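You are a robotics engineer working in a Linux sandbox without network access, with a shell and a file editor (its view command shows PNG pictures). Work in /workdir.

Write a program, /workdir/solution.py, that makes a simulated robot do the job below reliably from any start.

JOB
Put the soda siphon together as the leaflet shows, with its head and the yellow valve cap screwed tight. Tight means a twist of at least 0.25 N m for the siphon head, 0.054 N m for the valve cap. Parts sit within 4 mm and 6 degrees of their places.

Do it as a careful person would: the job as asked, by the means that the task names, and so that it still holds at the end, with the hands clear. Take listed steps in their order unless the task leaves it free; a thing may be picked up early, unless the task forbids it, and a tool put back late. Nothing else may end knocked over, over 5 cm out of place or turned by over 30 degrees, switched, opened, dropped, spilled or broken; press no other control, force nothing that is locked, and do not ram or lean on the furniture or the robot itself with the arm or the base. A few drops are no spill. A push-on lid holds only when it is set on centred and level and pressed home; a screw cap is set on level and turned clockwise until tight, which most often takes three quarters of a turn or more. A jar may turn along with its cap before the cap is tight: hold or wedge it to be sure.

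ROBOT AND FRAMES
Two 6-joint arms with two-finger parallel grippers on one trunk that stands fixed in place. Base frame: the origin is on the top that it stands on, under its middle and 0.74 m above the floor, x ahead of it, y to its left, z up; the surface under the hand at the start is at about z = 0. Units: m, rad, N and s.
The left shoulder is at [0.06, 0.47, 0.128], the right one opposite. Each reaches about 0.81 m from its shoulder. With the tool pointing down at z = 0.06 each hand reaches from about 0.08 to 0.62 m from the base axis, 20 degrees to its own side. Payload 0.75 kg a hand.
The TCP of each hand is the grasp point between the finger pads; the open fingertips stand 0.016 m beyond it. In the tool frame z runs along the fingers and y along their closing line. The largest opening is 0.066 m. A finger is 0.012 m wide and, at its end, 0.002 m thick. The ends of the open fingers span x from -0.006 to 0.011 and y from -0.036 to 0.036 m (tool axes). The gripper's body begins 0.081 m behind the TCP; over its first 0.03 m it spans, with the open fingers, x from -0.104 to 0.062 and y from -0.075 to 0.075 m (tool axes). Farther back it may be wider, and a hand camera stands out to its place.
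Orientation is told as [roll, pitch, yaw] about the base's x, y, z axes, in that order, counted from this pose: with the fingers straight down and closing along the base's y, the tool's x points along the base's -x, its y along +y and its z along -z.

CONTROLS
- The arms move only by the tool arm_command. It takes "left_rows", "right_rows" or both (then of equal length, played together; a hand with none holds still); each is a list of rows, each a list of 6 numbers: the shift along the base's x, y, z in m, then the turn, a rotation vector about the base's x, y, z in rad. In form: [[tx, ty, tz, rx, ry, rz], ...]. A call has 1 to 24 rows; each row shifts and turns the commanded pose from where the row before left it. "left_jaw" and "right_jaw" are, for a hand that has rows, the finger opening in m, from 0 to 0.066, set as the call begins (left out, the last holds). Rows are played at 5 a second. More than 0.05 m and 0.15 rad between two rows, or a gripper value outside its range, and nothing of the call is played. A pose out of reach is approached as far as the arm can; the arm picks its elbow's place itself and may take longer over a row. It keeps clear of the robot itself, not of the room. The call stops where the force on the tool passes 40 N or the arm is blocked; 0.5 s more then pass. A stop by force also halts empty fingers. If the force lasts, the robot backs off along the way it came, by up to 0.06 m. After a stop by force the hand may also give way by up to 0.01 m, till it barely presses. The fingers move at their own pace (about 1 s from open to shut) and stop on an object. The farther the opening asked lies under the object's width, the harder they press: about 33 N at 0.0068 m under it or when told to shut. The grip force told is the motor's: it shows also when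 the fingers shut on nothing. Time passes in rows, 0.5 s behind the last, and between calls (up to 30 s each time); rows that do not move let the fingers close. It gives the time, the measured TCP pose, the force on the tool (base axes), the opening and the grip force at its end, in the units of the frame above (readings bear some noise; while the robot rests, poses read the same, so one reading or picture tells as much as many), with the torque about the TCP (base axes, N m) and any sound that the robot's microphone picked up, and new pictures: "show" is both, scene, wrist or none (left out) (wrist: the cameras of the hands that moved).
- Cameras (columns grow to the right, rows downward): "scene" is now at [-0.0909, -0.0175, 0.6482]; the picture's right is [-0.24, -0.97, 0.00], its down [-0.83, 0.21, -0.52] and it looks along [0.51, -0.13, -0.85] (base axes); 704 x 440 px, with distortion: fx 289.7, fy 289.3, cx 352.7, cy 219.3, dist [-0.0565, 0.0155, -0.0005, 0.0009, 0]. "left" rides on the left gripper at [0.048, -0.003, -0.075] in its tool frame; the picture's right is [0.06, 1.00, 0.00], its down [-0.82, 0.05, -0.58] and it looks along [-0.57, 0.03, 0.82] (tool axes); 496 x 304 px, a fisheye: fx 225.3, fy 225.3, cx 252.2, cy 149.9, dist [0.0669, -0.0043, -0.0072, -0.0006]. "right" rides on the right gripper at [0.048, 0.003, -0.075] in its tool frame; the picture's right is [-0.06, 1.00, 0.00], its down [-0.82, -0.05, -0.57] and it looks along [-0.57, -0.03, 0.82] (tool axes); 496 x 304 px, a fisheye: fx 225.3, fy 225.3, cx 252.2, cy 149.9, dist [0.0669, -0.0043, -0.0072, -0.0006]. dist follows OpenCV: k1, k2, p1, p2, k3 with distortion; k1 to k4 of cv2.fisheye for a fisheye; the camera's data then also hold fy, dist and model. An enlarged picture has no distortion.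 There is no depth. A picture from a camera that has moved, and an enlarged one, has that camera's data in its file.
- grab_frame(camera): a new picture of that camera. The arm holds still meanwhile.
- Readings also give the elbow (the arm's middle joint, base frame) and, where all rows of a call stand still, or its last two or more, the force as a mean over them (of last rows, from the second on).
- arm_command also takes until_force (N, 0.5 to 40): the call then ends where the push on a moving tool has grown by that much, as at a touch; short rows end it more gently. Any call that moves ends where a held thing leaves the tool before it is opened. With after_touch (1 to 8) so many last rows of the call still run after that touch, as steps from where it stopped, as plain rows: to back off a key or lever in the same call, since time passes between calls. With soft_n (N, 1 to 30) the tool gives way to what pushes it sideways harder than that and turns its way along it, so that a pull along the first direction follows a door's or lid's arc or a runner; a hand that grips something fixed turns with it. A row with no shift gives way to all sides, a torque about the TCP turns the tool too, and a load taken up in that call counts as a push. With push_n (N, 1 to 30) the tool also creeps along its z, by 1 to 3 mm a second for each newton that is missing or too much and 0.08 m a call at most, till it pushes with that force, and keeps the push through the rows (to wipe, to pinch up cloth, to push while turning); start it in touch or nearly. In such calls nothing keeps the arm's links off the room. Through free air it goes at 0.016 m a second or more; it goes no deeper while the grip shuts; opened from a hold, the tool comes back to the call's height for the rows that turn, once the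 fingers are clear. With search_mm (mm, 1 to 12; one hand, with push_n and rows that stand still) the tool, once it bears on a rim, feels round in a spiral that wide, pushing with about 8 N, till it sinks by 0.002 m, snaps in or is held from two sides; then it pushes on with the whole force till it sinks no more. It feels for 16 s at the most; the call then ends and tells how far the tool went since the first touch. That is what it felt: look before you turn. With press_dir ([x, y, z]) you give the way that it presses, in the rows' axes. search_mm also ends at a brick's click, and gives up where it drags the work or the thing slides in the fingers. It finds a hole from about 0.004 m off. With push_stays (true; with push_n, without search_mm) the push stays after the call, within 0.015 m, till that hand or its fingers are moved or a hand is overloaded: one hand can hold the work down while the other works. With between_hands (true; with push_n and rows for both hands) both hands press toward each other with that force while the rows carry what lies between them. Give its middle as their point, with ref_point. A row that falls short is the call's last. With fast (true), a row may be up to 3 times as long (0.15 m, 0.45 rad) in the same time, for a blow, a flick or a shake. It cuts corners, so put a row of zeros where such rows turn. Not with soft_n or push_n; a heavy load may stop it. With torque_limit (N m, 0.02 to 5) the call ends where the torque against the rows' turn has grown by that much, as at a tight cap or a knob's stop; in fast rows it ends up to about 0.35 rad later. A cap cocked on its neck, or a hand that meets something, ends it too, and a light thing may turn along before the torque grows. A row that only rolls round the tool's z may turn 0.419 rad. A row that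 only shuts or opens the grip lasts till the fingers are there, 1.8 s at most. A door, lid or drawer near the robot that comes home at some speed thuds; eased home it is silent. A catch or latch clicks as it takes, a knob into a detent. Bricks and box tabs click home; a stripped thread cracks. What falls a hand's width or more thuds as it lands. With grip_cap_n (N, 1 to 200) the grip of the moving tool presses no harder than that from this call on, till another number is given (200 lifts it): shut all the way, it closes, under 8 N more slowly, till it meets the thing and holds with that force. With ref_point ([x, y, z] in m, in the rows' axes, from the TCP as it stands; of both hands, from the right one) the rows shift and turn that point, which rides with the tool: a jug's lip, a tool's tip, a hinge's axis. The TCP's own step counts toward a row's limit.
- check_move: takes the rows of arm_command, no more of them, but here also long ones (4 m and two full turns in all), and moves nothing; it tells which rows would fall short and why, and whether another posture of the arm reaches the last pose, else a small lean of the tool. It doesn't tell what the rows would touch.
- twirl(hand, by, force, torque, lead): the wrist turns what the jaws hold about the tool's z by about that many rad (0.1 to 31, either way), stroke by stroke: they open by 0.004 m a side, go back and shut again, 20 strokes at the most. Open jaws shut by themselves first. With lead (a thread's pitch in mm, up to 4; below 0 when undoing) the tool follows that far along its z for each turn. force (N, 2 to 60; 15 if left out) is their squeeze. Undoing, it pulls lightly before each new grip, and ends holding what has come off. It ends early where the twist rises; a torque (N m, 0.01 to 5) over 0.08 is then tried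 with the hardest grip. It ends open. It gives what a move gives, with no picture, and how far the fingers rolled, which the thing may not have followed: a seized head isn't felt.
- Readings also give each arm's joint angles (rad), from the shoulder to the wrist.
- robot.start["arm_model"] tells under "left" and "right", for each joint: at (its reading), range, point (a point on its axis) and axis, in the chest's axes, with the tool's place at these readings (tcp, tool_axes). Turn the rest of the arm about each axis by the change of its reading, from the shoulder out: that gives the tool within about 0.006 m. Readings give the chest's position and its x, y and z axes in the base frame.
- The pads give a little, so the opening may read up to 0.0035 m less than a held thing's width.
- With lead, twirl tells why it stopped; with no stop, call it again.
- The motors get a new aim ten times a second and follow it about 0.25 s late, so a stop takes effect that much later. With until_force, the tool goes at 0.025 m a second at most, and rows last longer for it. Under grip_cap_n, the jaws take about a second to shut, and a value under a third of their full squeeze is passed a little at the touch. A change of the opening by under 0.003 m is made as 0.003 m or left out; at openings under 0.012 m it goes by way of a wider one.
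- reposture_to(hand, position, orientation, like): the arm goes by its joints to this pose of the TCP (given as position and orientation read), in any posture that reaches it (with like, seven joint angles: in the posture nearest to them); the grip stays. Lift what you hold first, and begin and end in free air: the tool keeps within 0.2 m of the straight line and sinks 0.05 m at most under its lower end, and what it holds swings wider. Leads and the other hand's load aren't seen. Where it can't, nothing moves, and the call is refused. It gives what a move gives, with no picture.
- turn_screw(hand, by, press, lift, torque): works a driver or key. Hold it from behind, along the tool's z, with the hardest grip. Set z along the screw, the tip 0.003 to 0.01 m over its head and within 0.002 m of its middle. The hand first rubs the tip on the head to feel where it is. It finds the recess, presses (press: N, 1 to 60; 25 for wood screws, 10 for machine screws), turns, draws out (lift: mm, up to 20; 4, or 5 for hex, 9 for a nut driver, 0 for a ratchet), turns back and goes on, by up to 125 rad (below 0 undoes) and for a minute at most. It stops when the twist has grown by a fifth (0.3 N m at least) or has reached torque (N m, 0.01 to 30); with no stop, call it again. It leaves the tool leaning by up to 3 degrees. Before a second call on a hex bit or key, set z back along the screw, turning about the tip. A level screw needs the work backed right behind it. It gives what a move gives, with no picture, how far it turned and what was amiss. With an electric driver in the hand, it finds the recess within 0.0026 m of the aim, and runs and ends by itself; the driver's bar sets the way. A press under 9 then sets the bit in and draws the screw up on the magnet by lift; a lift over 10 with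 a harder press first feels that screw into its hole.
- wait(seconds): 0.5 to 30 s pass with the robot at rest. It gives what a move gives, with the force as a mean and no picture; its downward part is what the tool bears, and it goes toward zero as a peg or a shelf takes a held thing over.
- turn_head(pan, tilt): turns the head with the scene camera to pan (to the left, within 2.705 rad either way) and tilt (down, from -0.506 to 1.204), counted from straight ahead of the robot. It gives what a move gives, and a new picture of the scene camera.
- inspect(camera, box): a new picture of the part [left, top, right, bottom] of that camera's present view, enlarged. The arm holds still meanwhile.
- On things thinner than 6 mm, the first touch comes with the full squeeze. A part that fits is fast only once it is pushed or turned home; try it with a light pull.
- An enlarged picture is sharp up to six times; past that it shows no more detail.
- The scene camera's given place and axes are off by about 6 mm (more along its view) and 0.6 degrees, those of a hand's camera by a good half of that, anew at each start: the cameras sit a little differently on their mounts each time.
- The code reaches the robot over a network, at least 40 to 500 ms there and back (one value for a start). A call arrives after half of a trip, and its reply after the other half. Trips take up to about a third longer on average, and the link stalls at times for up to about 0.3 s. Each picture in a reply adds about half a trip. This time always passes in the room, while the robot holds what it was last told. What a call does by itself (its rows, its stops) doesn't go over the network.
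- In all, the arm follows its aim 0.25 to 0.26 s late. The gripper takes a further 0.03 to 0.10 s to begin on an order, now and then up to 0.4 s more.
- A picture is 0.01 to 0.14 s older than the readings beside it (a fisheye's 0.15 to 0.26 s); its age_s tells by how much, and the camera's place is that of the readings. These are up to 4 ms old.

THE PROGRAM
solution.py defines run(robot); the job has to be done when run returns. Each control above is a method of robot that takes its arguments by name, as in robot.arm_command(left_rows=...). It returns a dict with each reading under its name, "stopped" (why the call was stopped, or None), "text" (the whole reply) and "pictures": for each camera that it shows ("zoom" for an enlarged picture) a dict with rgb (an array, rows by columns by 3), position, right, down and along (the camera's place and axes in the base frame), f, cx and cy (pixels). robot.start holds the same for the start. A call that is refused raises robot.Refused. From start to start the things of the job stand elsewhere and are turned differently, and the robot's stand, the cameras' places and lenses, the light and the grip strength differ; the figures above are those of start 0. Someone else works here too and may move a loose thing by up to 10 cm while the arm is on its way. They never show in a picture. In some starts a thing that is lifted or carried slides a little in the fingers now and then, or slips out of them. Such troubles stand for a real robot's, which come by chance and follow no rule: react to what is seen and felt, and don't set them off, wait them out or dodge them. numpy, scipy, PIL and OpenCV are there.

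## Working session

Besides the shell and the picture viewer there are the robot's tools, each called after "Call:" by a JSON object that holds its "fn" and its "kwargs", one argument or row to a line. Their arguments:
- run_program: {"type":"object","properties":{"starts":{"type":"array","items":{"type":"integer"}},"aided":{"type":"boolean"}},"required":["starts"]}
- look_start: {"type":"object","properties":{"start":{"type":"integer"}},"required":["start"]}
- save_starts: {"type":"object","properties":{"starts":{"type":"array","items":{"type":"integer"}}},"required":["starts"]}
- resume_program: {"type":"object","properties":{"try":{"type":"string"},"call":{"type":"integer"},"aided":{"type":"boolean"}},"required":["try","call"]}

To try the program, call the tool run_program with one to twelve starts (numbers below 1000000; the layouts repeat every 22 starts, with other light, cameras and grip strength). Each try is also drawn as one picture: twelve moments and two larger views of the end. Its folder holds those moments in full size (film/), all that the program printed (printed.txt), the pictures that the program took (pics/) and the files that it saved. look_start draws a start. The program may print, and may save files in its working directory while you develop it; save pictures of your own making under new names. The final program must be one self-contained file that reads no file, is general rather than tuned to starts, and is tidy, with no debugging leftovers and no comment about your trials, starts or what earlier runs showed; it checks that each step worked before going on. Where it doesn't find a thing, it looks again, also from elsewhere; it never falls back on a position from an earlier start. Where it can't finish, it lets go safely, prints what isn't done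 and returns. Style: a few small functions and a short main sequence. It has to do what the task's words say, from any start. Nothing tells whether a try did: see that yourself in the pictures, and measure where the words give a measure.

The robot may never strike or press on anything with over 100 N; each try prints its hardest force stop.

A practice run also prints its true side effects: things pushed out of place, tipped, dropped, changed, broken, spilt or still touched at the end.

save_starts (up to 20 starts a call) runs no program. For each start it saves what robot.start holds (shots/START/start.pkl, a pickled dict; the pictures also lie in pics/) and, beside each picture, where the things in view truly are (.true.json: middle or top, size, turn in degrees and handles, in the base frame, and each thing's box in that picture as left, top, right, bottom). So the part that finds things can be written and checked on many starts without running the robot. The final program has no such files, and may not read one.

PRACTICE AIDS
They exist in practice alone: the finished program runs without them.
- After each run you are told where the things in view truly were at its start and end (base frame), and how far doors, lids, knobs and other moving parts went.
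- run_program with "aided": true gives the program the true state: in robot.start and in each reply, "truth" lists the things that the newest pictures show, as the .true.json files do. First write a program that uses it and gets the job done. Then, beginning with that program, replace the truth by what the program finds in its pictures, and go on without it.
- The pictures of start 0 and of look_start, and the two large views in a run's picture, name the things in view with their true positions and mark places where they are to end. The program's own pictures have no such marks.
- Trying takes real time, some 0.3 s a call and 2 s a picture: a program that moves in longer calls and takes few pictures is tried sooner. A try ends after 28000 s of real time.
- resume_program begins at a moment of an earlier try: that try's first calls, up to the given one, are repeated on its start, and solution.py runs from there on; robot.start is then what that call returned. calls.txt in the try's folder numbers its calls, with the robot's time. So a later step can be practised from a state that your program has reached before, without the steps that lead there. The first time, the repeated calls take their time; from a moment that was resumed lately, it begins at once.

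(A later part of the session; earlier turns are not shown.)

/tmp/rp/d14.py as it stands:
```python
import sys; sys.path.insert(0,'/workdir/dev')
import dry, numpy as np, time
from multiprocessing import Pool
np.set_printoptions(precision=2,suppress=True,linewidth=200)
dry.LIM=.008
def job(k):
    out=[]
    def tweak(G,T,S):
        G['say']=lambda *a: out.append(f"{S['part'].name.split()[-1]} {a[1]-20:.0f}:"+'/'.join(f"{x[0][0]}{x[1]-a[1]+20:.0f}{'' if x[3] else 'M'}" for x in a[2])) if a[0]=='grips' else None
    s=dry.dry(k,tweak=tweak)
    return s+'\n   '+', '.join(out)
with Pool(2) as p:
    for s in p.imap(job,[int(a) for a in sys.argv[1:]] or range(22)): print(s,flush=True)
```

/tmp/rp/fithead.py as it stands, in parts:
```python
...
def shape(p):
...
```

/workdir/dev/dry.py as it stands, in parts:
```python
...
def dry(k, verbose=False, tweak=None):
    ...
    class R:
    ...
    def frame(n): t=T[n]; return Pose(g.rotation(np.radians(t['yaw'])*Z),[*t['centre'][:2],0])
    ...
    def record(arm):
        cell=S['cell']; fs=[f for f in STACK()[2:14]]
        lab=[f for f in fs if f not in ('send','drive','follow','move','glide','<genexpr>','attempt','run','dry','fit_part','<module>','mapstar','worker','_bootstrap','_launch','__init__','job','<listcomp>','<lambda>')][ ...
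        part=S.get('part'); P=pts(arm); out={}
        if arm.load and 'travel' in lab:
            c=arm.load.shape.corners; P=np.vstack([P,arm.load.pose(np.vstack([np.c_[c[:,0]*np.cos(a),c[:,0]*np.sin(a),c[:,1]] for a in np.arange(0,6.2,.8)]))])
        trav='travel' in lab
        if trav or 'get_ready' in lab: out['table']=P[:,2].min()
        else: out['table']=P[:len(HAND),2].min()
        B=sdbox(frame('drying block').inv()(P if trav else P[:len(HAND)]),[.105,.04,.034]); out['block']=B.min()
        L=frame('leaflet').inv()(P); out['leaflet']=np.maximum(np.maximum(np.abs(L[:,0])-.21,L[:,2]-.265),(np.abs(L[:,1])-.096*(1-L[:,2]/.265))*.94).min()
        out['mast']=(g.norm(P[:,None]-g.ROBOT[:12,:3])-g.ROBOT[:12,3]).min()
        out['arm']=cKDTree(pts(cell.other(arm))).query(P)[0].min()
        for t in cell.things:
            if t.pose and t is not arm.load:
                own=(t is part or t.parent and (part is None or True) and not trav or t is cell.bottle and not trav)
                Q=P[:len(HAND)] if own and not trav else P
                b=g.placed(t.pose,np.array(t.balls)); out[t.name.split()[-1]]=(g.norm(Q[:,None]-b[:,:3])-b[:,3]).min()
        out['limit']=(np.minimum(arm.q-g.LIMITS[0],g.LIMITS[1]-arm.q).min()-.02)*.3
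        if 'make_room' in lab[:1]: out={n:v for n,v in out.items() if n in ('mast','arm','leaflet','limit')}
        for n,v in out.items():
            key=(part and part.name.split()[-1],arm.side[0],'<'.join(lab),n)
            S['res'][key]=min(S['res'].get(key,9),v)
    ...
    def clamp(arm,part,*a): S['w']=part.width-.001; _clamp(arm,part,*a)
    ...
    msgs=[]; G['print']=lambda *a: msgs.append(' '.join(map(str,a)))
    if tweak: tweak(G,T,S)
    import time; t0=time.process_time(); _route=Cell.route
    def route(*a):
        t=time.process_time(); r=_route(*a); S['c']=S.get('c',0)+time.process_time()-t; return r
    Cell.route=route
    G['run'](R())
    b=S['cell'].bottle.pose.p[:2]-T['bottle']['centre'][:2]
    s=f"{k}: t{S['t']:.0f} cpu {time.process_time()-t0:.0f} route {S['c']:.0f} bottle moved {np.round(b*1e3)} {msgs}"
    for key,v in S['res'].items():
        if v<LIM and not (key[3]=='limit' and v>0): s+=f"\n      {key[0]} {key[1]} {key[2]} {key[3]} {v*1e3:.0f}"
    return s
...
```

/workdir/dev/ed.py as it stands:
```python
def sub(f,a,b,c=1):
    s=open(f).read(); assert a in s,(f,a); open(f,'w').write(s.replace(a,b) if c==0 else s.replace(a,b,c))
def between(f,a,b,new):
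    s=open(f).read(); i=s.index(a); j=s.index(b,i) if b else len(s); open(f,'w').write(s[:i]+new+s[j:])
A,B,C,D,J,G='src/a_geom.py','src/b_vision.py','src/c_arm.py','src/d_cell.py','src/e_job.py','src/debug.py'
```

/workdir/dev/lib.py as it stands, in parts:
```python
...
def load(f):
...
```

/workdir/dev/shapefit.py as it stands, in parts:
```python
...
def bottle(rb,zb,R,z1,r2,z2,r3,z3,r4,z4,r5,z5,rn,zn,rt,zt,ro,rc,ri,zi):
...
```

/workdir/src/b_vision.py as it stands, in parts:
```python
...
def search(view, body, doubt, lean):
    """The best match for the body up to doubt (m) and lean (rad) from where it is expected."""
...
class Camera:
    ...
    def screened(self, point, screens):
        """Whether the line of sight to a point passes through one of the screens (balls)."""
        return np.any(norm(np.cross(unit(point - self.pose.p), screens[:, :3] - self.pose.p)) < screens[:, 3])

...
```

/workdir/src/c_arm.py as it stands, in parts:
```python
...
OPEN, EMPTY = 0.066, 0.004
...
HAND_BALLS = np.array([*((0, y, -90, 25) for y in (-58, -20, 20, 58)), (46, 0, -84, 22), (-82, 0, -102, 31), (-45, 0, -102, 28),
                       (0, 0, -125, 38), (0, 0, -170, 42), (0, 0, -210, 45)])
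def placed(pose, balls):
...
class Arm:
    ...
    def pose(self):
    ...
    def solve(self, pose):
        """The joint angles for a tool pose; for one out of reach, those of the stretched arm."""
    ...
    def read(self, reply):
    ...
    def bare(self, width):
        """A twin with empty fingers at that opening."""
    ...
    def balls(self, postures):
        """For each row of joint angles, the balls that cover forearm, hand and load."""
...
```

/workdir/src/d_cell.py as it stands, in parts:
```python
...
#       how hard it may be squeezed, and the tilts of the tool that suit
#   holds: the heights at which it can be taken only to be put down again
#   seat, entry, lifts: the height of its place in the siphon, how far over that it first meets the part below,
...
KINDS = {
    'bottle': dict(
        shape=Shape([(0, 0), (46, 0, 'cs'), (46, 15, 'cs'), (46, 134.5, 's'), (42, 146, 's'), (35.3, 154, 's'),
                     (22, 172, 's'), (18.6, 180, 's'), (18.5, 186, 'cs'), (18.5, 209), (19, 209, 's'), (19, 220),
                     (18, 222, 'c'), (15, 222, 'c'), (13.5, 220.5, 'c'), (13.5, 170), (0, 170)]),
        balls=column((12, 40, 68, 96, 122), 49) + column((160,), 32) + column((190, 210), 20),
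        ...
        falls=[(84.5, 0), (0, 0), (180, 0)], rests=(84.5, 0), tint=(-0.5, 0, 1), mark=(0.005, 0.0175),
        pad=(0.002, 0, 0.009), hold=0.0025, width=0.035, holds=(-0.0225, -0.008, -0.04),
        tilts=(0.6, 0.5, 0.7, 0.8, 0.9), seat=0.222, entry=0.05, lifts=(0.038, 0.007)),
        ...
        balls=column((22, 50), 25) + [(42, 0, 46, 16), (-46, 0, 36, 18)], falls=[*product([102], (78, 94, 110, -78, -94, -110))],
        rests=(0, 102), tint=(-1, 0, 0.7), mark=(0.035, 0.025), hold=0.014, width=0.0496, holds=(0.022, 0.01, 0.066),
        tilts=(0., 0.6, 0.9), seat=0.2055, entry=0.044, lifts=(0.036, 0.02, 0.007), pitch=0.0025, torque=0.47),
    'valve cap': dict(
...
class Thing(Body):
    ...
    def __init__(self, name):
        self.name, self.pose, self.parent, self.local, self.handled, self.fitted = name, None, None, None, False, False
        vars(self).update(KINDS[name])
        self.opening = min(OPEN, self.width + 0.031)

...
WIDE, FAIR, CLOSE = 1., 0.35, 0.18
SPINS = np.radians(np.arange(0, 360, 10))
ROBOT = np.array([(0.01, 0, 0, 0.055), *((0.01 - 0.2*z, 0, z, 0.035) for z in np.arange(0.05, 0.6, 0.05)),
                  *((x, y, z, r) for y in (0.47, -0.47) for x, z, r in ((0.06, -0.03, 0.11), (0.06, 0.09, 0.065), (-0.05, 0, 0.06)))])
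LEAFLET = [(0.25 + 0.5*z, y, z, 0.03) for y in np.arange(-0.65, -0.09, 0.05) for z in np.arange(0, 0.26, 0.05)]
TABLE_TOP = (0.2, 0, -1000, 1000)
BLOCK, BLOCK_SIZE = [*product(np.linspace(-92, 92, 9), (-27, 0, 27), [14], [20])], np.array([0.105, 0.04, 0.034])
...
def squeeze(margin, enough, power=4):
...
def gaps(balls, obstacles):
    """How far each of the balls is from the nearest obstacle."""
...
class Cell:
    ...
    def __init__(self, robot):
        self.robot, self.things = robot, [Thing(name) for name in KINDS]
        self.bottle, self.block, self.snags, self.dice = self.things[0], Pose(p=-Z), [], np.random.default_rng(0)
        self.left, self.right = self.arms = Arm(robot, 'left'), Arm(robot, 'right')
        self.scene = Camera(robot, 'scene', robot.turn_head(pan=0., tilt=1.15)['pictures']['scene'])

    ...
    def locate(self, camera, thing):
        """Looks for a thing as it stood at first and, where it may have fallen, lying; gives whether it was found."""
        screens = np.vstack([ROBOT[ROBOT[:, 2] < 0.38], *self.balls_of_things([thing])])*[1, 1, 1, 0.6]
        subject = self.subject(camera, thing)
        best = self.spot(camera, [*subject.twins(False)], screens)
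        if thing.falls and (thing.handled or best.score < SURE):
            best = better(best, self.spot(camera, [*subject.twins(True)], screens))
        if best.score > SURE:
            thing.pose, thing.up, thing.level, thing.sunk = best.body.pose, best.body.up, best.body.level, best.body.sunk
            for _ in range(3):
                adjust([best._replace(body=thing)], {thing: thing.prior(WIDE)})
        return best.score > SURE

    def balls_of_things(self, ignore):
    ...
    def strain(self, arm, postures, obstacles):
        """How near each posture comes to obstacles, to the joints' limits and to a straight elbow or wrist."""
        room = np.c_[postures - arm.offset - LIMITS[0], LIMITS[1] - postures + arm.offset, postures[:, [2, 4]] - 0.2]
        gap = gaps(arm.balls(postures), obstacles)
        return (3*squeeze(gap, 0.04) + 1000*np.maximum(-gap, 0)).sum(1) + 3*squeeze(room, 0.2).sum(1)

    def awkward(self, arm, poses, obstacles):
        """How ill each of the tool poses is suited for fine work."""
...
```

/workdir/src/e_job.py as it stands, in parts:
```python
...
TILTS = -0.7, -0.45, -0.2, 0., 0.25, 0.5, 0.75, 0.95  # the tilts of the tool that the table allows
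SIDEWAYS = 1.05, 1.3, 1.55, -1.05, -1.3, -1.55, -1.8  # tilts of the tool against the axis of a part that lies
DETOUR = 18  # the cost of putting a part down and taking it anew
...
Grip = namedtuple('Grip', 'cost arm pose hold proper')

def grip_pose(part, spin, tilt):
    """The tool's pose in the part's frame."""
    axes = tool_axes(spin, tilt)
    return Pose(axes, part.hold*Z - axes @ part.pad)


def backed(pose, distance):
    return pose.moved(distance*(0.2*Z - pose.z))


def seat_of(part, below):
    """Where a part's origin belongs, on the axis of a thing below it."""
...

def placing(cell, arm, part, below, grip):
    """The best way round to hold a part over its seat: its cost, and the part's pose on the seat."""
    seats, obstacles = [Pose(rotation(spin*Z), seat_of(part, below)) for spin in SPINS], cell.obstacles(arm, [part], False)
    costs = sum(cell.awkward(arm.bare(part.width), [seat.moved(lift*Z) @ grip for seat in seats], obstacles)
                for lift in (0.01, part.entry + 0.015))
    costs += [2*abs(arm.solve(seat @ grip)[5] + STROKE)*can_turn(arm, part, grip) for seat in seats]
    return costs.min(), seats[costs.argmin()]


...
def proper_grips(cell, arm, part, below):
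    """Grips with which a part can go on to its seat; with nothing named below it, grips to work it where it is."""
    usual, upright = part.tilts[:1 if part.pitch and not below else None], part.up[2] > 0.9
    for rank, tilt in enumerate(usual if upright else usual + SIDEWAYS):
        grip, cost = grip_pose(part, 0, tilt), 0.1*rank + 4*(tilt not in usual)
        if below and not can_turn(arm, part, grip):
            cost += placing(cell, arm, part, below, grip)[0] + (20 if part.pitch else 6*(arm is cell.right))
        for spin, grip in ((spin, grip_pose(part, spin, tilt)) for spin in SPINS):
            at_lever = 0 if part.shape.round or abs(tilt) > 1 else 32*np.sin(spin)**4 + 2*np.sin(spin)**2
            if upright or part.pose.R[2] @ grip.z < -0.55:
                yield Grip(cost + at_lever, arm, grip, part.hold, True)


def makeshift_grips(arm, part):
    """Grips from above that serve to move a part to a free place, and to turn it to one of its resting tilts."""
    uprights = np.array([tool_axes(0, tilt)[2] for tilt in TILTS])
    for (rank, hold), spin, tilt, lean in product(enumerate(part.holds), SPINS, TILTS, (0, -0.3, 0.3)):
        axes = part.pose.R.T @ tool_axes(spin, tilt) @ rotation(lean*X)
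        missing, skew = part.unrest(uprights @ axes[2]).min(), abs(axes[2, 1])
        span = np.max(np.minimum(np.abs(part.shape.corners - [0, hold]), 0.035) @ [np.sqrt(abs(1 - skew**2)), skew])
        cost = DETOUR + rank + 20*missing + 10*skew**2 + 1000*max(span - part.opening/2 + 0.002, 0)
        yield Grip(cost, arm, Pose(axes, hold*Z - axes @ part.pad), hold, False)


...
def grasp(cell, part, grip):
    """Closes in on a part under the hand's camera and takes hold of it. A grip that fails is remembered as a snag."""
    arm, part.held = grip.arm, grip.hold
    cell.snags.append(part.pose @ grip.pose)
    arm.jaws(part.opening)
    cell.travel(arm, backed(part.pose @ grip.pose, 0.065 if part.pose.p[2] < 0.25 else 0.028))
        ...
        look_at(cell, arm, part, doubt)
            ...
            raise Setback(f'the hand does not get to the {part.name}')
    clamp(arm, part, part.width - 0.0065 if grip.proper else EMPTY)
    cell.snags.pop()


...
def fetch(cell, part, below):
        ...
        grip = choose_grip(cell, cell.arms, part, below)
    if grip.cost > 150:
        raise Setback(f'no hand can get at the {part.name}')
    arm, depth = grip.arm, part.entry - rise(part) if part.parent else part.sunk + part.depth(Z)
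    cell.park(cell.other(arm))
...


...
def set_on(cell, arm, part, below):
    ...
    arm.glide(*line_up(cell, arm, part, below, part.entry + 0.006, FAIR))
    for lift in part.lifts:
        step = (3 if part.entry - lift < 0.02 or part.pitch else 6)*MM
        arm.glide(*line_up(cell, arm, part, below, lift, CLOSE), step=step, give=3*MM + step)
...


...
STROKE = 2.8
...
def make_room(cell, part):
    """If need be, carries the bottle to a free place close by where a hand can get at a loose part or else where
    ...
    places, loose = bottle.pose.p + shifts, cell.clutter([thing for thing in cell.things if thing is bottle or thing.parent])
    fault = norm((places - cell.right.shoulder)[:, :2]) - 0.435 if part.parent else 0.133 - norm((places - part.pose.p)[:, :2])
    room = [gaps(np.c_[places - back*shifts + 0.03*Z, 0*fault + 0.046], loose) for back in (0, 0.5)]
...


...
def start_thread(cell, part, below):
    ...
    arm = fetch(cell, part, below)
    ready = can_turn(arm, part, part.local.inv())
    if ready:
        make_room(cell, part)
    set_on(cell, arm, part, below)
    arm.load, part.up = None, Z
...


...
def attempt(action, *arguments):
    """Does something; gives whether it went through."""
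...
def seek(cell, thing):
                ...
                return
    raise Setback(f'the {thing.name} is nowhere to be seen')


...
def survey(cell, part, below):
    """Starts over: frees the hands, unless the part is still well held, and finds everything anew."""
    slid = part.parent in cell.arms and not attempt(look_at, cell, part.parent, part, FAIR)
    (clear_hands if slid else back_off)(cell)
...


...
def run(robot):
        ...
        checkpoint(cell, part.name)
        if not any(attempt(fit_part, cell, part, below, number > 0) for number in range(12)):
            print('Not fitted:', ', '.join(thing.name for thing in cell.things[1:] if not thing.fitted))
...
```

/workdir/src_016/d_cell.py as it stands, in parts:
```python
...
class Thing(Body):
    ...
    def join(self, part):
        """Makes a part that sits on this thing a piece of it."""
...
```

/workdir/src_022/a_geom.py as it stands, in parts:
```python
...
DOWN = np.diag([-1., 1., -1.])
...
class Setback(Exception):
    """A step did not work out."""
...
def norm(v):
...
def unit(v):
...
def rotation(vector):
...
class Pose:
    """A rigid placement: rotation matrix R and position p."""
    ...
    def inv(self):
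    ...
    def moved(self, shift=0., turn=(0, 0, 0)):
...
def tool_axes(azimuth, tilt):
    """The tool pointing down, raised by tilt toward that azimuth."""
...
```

View /workdir/runs/025_start47/film.png

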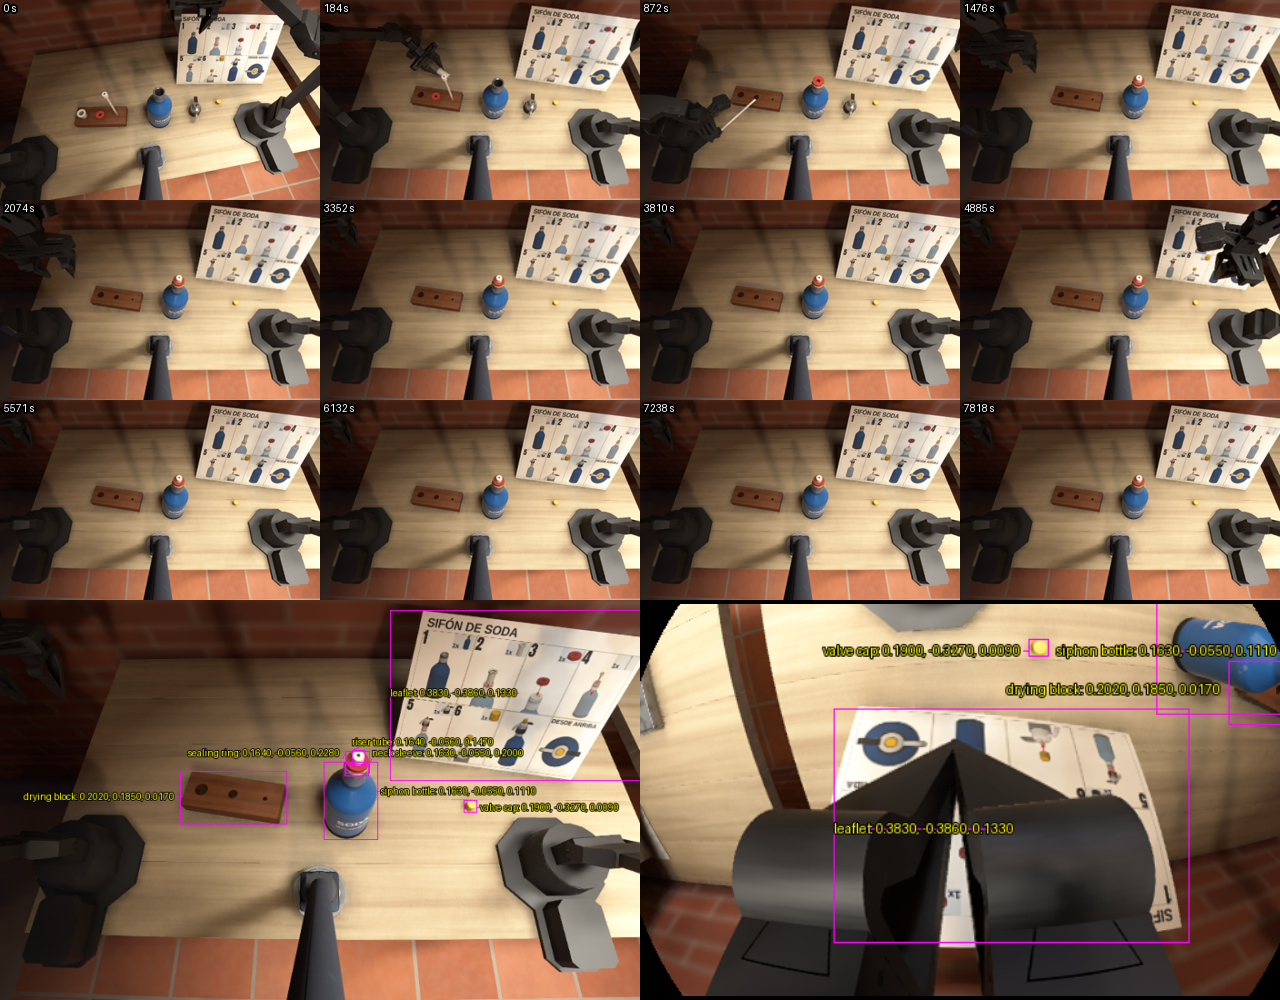

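```bash
cd /workdir; cat > /tmp/slides.py <<'EOF'
import glob,re
for d in sorted(glob.glob('runs/02[0-25]_*')+glob.glob('runs/01[6-9]_*')):
    L=open(d+'/log.txt').read().split('\n'); out=[]; hold=None
    for l in L:
        m=re.search(r'(left|right) jaws 0.0 \{.grip_cap_n.*-> ([\d.]+)',l)
        if m: hold=m.group(1)[0] if not (abs(float(m.group(2))-.0365)<.001 and m.group(1)=='left') else hold; n=0; continue
        if hold and re.search(('left' if hold=='l' else 'right')+' jaws',l): hold=None
        if hold and 'left the tool' in l and '!!' in l: out.append('OUT'+re.search(r'row \d+',l).group(0)[3:]); hold=None
        if hold and 'FORCED' in l: hold=None
        m=hold and re.search(r'see '+hold+r'\.(sle|rin|tub|hea|cap) (\d+)/\d+ d([\d.]+)  \|',l)
        if m: out.append(f"{m.group(1)[0]}{m.group(3)}" if n==0 else f">{m.group(3)}"); n+=1
    print(d[5:],' '.join(out).replace(' >','>'))
EOF
python3 /tmp/slides.py
```

```text
016_start3 
016_start5 
018_start11 
018_start118 
018_start13 
018_start4 
019_start13 s0.3 r0.1 t0.6 h0.2 c0.4
019_start5 s3.1 r10.7 r1.4 t1.1
020_start13 c0.4>0.2
021_start23 s0.2>0.1 r0.9>0.1 t2.4>2.3 h0.3>0.2 c0.9>0.7
021_start24 s0.1>0.1 r0.6>0.3 t1.3>0.8 h0.1
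021_start26 s0.8>0.0 r0.7>0.4 t0.3>0.4 h1.3 h0.5 c0.9>2.7
021_start29 s0.2>0.0 r0.5>0.2 t1.0>2.2 h0.4 h0.1 c0.4>0.8
021_start30 s0.3>0.1 r1.0>0.2 t0.5>2.9 h0.3>2.8 c0.8>2.7
021_start43 s1.0>0.1 r0.6>0.2 t0.3>0.2 h0.2 h0.0 c3.7>1.1
022_start24 s0.6>0.1 r0.7>0.2 t1.3>1.8 h0.8>1.7 c0.5>0.1
022_start26 s0.7>0.1 r1.6>1.6 t0.4>0.1 h0.6 OUT 20 h0.6 OUT 10
022_start30 s0.7>0.0 r0.1>0.2 t0.1>0.3 h0.6>0.1 c0.7>0.3
022_start35 s0.4 OUT 21
025_start45 s0.6 s0.1 OUT 13 s1.0>2.3 r0.9
025_start47 s0.3 s0.6 OUT 7 s3.5>0.1 r1.2 r1.1 r0.8>6.8 t0.3 t0.9 t1.2>0.7 h0.3
```

```bash
cd /workdir; cat > /tmp/base.py <<'EOF'
import pickle, numpy as np, sys
np.set_printoptions(precision=3,suppress=True,linewidth=200)
exec(''.join(open(f'src/{n}.py').read() for n in ('a_geom','b_vision','c_arm','d_cell')))
L=pickle.load(open('runs/025_start47/log.pkl','rb'))
for n in (627,631,632,634,649,652,653):
    name,k,r=L[n-1]
    tool=Pose(Rotation.from_euler('xyz', r['left_orientation']).as_matrix() @ DOWN, r['left_position'])
    B=placed(tool,HAND_BALLS); d=norm(B[:,:2]-[.06,.47])-B[:,3]
    print(n,name,'tcp',tool.p,'q',r['left_joint angles'],'F',r['left_force'],r['left_wrist_torque'])
    print('    radial gap',d*1e3//1,'z',B[:,2]*1e3//1,'gap',gaps(B,ROBOT)*1e3//1)
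    if n in (632,653): print(r['text'][:900])
EOF
python3 /tmp/base.py; ls runs/025_start47/film runs/025_start47/o65*
```

```text
627 arm_command tcp [0.061 0.321 0.05 ] q [1.597, -0.539, 0.0, 2.697, -0.031, 0.977, 0.719] F [-0.4, -0.8, -1.3] [-0.08, 0.01, -0.05]
    radial gap [164. 136. 111.  94.  93. 186. 156. 109. 105. 101.] z [139. 139. 140. 141. 133. 154. 153. 175. 220. 260.] gap [106.  78.  55.  40.  36. 130. 102.  67.  89. 114.]
631 arm_command tcp [0.061 0.319 0.046] q [1.587, -0.517, 0.0, 2.698, -0.023, 0.955, 0.709] F [-0.6, -0.9, 6.4] [0.37, -0.09, 0.0]
    radial gap [166. 138. 113.  96.  95. 188. 158. 111. 107. 104.] z [135. 136. 136. 136. 129. 149. 149. 171. 216. 256.] gap [107.  79.  55.  40.  37. 131. 102.  67.  88. 113.]
632 arm_command tcp [0.061 0.32  0.046] q [1.585, -0.517, 0.0, 2.7, -0.023, 0.953, 0.709] F [-1.4, -0.9, 6.6] [0.39, -0.09, -0.04]
    radial gap [166. 138. 112.  96.  95. 188. 158. 111. 107. 103.] z [135. 135. 136. 136. 129. 149. 148. 171. 216. 256.] gap [107.  79.  55.  40.  37. 131. 102.  67.  88. 113.]
time: 872.5
left_position: [0.0614, 0.3196, 0.0462]
left_orientation: [0.01, -0.018, -0.888]
left_force: [-1.4, -0.9, 6.6]
left_wrist_torque: [0.39, -0.09, -0.04]
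left_grip_width: 0.0482
left_gripper_force: 0.0
left_joint angles: [1.585, -0.517, 0.0, 2.7, -0.023, 0.953, 0.709]
left_elbow: [0.061, 0.5661, 0.418]
left hand out of reach, approached as far as the arm can: row 1 (row 1: the arm would meet the robot's body; short by 0.004 m and 0.0 rad)
right_position: [0.2163, -0.4629, 0.3318]
right_orientation: [-0.035, 0.131, -0.057]
right_force: [0.0, -0.4, -0.2]
right_wrist_torque: [0.01, 0.0, 0.0]
right_grip_width: 0.066
right_gripper_force: 0.0
right_joint angles: [0.068, -0.513, 0.0, 1.705, -0.021, 2.086, 0.113]
right_elbow: [-0.0352, -0.4761, 0.4191]
left joints allow a turn about the tool's z of: [0.873, 0.0]
chest position: [-0.0001, -0.0, 0.1281]
chest axes: [[1.0, 0.0, 0.0], [0.0,
634 arm_command tcp [0.063 0.321 0.049] q [1.576, -0.524, 0.0, 2.691, -0.023, 0.976, 0.707] F [-1.0, -0.1, -6.4] [-0.25, 0.02, 0.01]
    radial gap [166. 137. 112.  96.  95. 188. 158. 111. 107. 104.] z [138. 138. 139. 140. 132. 151. 151. 174. 219. 259.] gap [107.  79.  56.  41.  37. 131. 103.  68.  90. 115.]
649 arm_command tcp [0.015 0.335 0.098] q [2.487, -0.401, 0.0, 2.541, -0.414, 1.422, 1.791] F [-2.5, -2.4, 0.2] [0.06, -0.12, 0.0]
    radial gap [185. 150. 112.  77. 125. 161. 146. 127. 137. 149.] z [153. 166. 179. 192. 148. 217. 202. 202. 240. 274.] gap [130. 101.  74.  55.  71. 135. 114.  97. 127. 157.]
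652 arm_command tcp [0.015 0.335 0.094] q [2.485, -0.412, 0.0, 2.555, -0.414, 1.396, 1.78] F [-17.2, 5.3, 31.2] [1.02, -0.6, 0.74]
    radial gap [184. 148. 111.  76. 123. 160. 145. 125. 134. 145.] z [152. 164. 177. 189. 146. 214. 199. 200. 238. 272.] gap [128.  99.  71.  51.  69. 133. 112.  94. 124. 153.]
653 arm_command tcp [0.015 0.336 0.095] q [2.492, -0.417, 0.0, 2.557, -0.417, 1.4, 1.778] F [-3.0, 2.9, 17.0] [0.54, -0.15, 0.21]
    radial gap [183. 147. 110.  75. 122. 160. 144. 124. 133. 143.] z [152. 165. 177. 190. 147. 215. 200. 201. 239. 273.] gap [127.  98.  71.  51.  68. 133. 111.  94. 123. 153.]
time: 918.7
left_position: [0.0149, 0.3357, 0.095]
left_orientation: [0.361, -0.431, -0.95]
left_force: [-3.0, 2.9, 17.0]
left_wrist_torque: [0.54, -0.15, 0.21]
left_grip_width: 0.0492
left_gripper_force: 2.8
left_joint angles: [2.492, -0.417, 0.0, 2.557, -0.417, 1.4, 1.778]
left_elbow: [0.114, 0.5109, 0.4261]
right_position: [0.2163, -0.4629, 0.3318]
right_orientation: [-0.035, 0.131, -0.057]
right_force: [-0.1, 0.5, 0.4]
right_wrist_torque: [0.0, 0.01, 0.0]
right_grip_width: 0.066
right_gripper_force: 0.1
right_joint angles: [0.068, -0.513, 0.0, 1.705, -0.021, 2.086, 0.113]
right_elbow: [-0.0352, -0.4761, 0.4191]
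left joints allow a turn about the tool's z of: [1.571, 0.0]
chest position: [-0.0001, -0.0, 0.1281]
chest axes: [[1.0, 0.0, 0.0], [0.0, 1.0, 0.0], [0.0, 0.0, 1.0]]
head pan, tilt: [-0.002, 1.148]
stops so far: 1, the hardest at 48 N
stopped in row 1 (left hand): the force on 
runs/025_start47/o651_left_tube.jpg
runs/025_start47/o659_scene_bottle.jpg

runs/025_start47/film:
00_0s.png
01_184s.png
02_872s.png
03_1476s.png
04_2074s.png
05_3352s.png
06_3810s.png
07_4885s.png
08_5571s.png
09_6132s.png
10_7238s.png
11_7818s.png
```

```bash
cd /workdir; cat > /tmp/e4.py <<'EOF'
exec(open('dev/ed.py').read())
# base model, leaflet screen, low routes
between(D,'ROBOT = np.array','TABLE_TOP','''MAST = [(0.01, 0, 0, 0.055), *((0.01 - 0.2*z, 0, z, 0.035) for z in np.arange(0.05, 0.6, 0.05))]
BASE = [(0, 0, 0.09, 0.065), (-0.11, 0, 0, 0.06), *((0.07*np.cos(a), 0.07*np.sin(a), z, 0.045) for a in SPINS[::4] for z in (0, 0.05))]
ROBOT = np.vstack([MAST, *(np.add(BASE, (0.06, y, 0, 0)) for y in (0.47, -0.47))])
LEAFLET = np.array([(0.25 + 0.5*z, y, z, 0.03) for y in np.arange(-0.65, -0.09, 0.05) for z in np.arange(0, 0.26, 0.05)])
''')
sub(D,"        screens = np.vstack([ROBOT[ROBOT[:, 2] < 0.38], *self.balls_of_things([thing])])*[1, 1, 1, 0.6]\n",
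"        screens = np.vstack([ROBOT[ROBOT[:, 2] < 0.38], *self.balls_of_things([thing])])*[1, 1, 1, 0.6]\n        screens = np.vstack([screens, LEAFLET[LEAFLET[:, 1] < -0.22] + [0.1, 0, 0, 0.006]])\n")
sub(B,'''        return np.any(norm(np.cross(unit(point - self.pose.p), screens[:, :3] - self.pose.p)) < screens[:, 3])''',
'''        ray, ways = point - self.pose.p, screens[:, :3] - self.pose.p
        return np.any(norm(ways - np.outer(np.clip(ways @ ray/(ray @ ray), 0, 1), ray)) < screens[:, 3])''')
sub(D,'''        """How near each posture comes to obstacles, to the joints' limits and to a straight elbow or wrist."""''',
'''        """How near each posture comes to obstacles, to the joints' limits and to a straight elbow or wrist,
        and how high it holds a load."""''')
sub(D,'''        gap = gaps(arm.balls(postures), obstacles)
        return (3*squeeze(gap, 0.04) + 1000*np.maximum(-gap, 0)).sum(1) + 3*squeeze(room, 0.2).sum(1)''',
'''        balls = arm.balls(postures)
        gap, height = gaps(balls, obstacles), balls[:, -1, 2]*bool(arm.load)
        return (3*squeeze(gap, 0.04) + 1000*np.maximum(-gap, 0)).sum(1) + 3*squeeze(room, 0.2).sum(1) + 6*height**2''')
sub(D,"self.bottle, self.block, self.snags, self.dice = self.things[0], Pose(p=-Z), [], np.random.default_rng(0)",
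"self.bottle, self.block, self.dice = self.things[0], Pose(p=-Z), np.random.default_rng(0)\n        self.snags, self.dead_ends = [], 0")
sub(D,"holds=(-0.0225, -0.008, -0.04)","flank=-0.018, holds=(-0.0225, -0.01, -0.04)")
sub(D,"width=0.0496, holds=(0.022, 0.01, 0.066),\n        tilts","width=0.0496, flank=0.021,\n        holds=(0.022, 0.01, 0.066), tilts")
sub(D,"#   holds: the heights at which it can be taken only to be put down again","#   flank, holds: the height at which it is taken when it lies, and the heights that serve only to put it down again")
sub(D,"        self.opening = min(OPEN, self.width + 0.031)","        self.opening, self.flank = min(OPEN, self.width + 0.031), KINDS[name].get('flank', self.hold)")
between(J,'def grip_pose','def backed','''def grip_pose(part, hold, axes):
    """The tool's pose in the part's frame."""
    return Pose(axes, hold*Z - axes @ part.pad)


''')
between(J,'def placing','def makeshift_grips','''def overreach(cell, places):
    """By how much a bottle at these places would be too far for the right hand to work on its top."""
    return norm((places - cell.right.shoulder)[..., :2]) - 0.435


def can_turn(cell, arm, part, grip):
    """Whether an arm can screw a part on with that grip."""
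    return part.pitch > 0 and arm is cell.right and grip.z[2] < -0.985 and overreach(cell, cell.bottle.pose.p) < 0.003


def placing(cell, arm, part, below, grip):
    """The best way round to hold a part over its seat: its cost, and the part's pose on the seat."""
    seats, obstacles = [Pose(rotation(spin*Z), seat_of(part, below)) for spin in SPINS], cell.obstacles(arm, [part], False)
    costs = sum(cell.awkward(arm.bare(part.width), [seat.moved(lift*Z) @ grip for seat in seats], obstacles)
                for lift in (last_lift(part, grip(part.pad)[2]) + 0.005, part.entry + 0.015))
    if can_turn(cell, arm, part, grip):
        costs += [2*abs(arm.solve(seat @ grip)[5] + STROKE) for seat in seats]
    return costs.min(), seats[costs.argmin()]


def last_lift(part, hold):
    """The height over its seat at which a part is let go: more, where the fingers are under the face that it sits on."""
    return part.lifts[-1] if hold > -0.005 else 0.016 - hold


def proper_grips(cell, arm, part, below):
    """Grips with which a part can go on to its seat; with nothing named below it, grips to work it where it is."""
    upright = part.up[2] > 0.9
    hold, tilts = (part.hold, part.tilts) if upright else (part.flank, SIDEWAYS)
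    for rank, tilt in enumerate(tilts[:1 if part.pitch and not below else None]):
        grips, cost = [grip_pose(part, hold, tool_axes(spin, tilt)) for spin in SPINS], 0.1*rank
        if below and not can_turn(cell, arm, part, grips[0]):
            cost += placing(cell, arm, part, below, grips[0])[0] + (20*(arm is cell.left or upright) if part.pitch else 6*(arm is cell.right))
        for spin, grip in zip(SPINS, grips):
            at_lever = 32*np.sin(spin)**4 + 2*np.sin(spin)**2 if upright and not part.shape.round else 0
            if upright or part.pose.R[2] @ grip.z < -0.55:
                yield Grip(cost + at_lever, arm, grip, hold, True)


''')
sub(J,"(20*(arm is cell.left or upright) if part.pitch else 6*(arm is cell.right))","(20 if part.pitch else 6*(arm is cell.right))")
sub(J,"yield Grip(cost, arm, Pose(axes, hold*Z - axes @ part.pad), hold, False)","yield Grip(cost, arm, grip_pose(part, hold, axes), hold, False)")
sub(J,"SIDEWAYS = 1.05, 1.3, 1.55, -1.05, -1.3, -1.55, -1.8","SIDEWAYS = 1.2, 1.4, 1.6, -1.2, -1.4, -1.6, -1.8")
sub(J,"clamp(arm, part, part.width - 0.0065 if grip.proper else EMPTY)","clamp(arm, part, part.width - 0.0065 if grip.hold == part.hold else EMPTY)")
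sub(J,"    for lift in part.lifts:\n","    for lift in (*part.lifts[:-1], last_lift(part, part.held)):\n")
sub(J,"    if grip.cost > 150:\n","    if grip.cost > 150:\n        cell.dead_ends += 1\n")
sub(J,"    raise Setback(f'the {thing.name} is nowhere to be seen')","    cell.dead_ends += 1\n    raise Setback(f'the {thing.name} is nowhere to be seen')")
sub(J,"for number in range(12)):","for number in range(10) if cell.dead_ends < 2):")
sub(J,"fault = norm((places - cell.right.shoulder)[:, :2]) - 0.435 if part.parent","fault = overreach(cell, places) if part.parent")
sub(J,'''    ready = can_turn(arm, part, part.local.inv())
    if ready:
        make_room(cell, part)
''','''    ready = can_turn(cell, arm, part, part.local.inv())
''')
sub(J,"    slid = part.parent in cell.arms and not attempt(look_at, cell, part.parent, part, FAIR)","    slid = part.parent in cell.arms and part.parent.width > EMPTY and not attempt(look_at, cell, part.parent, part, FAIR)")
sub('dev/dry.py',"g.ROBOT[:12,:3])-g.ROBOT[:12,3]","g.ROBOT[:12,:3])-g.ROBOT[:12,3]")
sub('dev/dry.py',"        trav='travel' in lab\n","        trav='travel' in lab\n        if trav and arm.load: S.setdefault('hi',{}).setdefault(arm.load.name.split()[-1],[]).append(arm.load.pose.p[2])\n")
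sub('dev/dry.py',"bottle moved {np.round(b*1e3)} {msgs}\"","bottle moved {np.round(b*1e3)} {msgs} \"+' '.join(f'{n}:{len(v)}/{np.mean(v)*1e3:.0f}/{max(v)*1e3:.0f}' for n,v in S.get('hi',{}).items())")
sub('/tmp/rp/d14.py','''{a[1]-20:.0f}:"+'/'.join(f"{x[0][0]}{x[1]-a[1]+20:.0f}{'' if x[3] else 'M'}" for x in a[2])''','''{a[1]:.0f}:"+'/'.join(f"{x[0][0]}{x[1]:.0f}{'@%.1f'%x[4] if x[3] else 'M'}" for x in a[2])''')
sub('/tmp/rp/d14.py',"', '.join(out)","', '.join(o for o in out if '@-1.' not in o or '/' in o)")
EOF
python3 /tmp/e4.py; cp /tmp/rp/d14.py dev/dryall.py; export OMP_NUM_THREADS=1 OPENBLAS_NUM_THREADS=1; timeout 570 python3 dev/dryall.py 13 14 4 1 3 7 9 21
```

```text
13: t428 cpu 79 route 56 bottle moved [-40. -60.] [] sleeve:48/139/302 ring:45/121/271 tube:50/284/455 head:47/118/272 cap:71/119/293
      tube l travel<set_on<stack ring 6
   sleeve 4:l0@0.6/r23@0.8, ring 3:l3@0.6/r79@0.6, tube 7:l0@0.8/r6@0.8, head 26:l35@0.6/r3@0.6, head 0:r3@0.0, cap 0:l226@0.9/r7@0.0
14: t406 cpu 75 route 52 bottle moved [10. 15.] [] sleeve:52/135/302 ring:51/109/263 tube:43/280/455 head:79/102/265 cap:67/122/298
      sleeve l travel<set_on<stack bottle 4
      tube l travel<set_on<stack ring 7
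   sleeve 4:l0@0.6/r21@0.9, ring 3:l3@0.6/r32@0.8, tube 8:l0@1.0/r5@0.7, head 0:l364@0.6/r6@0.0, head 0:l169@0.6/r3@0.0, cap 0:l435@0.9/l338M/r22@0.0/r22M
4: t447 cpu 81 route 58 bottle moved [ 10. -20.] [] sleeve:50/139/302 ring:46/114/263 tube:41/275/455 head:35/128/277 cap:67/121/305
      sleeve l travel<set_on<stack bottle 7
      tube l travel<set_on<stack ring 7
   sleeve 4:l0@0.6/r12@0.9, ring 3:l3@0.6/r35@0.8, tube 7:l0@0.9/r6@0.7, head 26:l276@0.6/r3@0.6, head 26:l87@0.6/r3@0.6, head 0:r3@-0.0, cap 0:l105@0.9/r4@0.0
1: t387 cpu 67 route 47 bottle moved [-0.  0.] [] sleeve:47/141/302 ring:53/110/263 tube:52/271/456 head:35/132/267 cap:63/126/296
      sleeve l travel<set_on<stack bottle 6
      tube l travel<set_on<stack ring 5
   sleeve 4:l0@0.6/r20@0.9, ring 3:l3@0.6/r69@0.8, tube 8:l0@0.9/r5@0.7, head 0:l63@0.6/r2@0.0, cap 0:l47@0.6/r4@0.0
3: t378 cpu 64 route 45 bottle moved [-0. -0.] [] sleeve:49/136/302 ring:50/107/263 tube:50/282/456 head:45/119/269 cap:58/134/300
      sleeve l travel<set_on<stack bottle 5
      ring l travel<set_on<stack sleeve 8
      tube l travel<set_on<stack ring 3
   sleeve 4:l0@0.6/r72@0.9, ring 3:l3@0.6/r86@0.8, tube 8:l0@0.9/r5@0.7, head 0:l81@0.6/r2@0.0, cap 0:l373@0.9/r4@0.0
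7: t436 cpu 74 route 52 bottle moved [  5. -30.] [] sleeve:46/141/302 ring:43/114/263 tube:45/276/456 head:86/110/267 cap:74/119/296
      sleeve l travel<set_on<stack bottle 7
   sleeve 4:l0@0.6/r30@0.7, ring 3:l3@0.6/r186@0.7, tube 7:l0@0.9/r6@0.8, head 26:l34@0.6/r2@0.0, head 0:r3@0.0, cap 0:l78@0.9/r4@0.0
9: t391 cpu 63 route 44 bottle moved [-0. -0.] [] sleeve:55/143/302 ring:49/121/263 tube:45/272/455 head:43/126/265 cap:68/123/293
      tube l travel<set_on<stack ring 6
   sleeve 4:l0@0.6/r9@0.8, ring 3:l3@0.6/r16@0.8, tube 9:l0@1.1/r4@0.7, head 0:l255@0.6/r2@0.0, cap 0:l136@0.9/r8@0.0
21: t429 cpu 73 route 51 bottle moved [ -5. -55.] [] sleeve:53/144/302 ring:49/124/263 tube:44/277/455 head:47/115/276 cap:65/123/298
      sleeve l travel<set_on<stack bottle 8
      tube l travel<set_on<stack ring 5
   sleeve 4:l0@0.6/r22@0.8, ring 3:l3@0.6/r78@0.6, tube 7:l0@0.8/r6@0.8, head 26:l17@0.6/r3@0.6, head 0:r3@0.0, cap 0:l76@0.9/r4@0.0
```

```bash
cd /workdir; ls; wc -l src/*.py
```

```text
__pycache__
build.sh
dev
mont.py
pics
runs
shots
solution.py
src
src_016
src_019
src_021
src_022
start0
v
  169 src/a_geom.py
  231 src/b_vision.py
  222 src/c_arm.py
  293 src/d_cell.py
  121 src/debug.py
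  471 src/e_job.py
    6 src/t1.py
   20 src/t2.py
   18 src/t3.py
 1551 total
```

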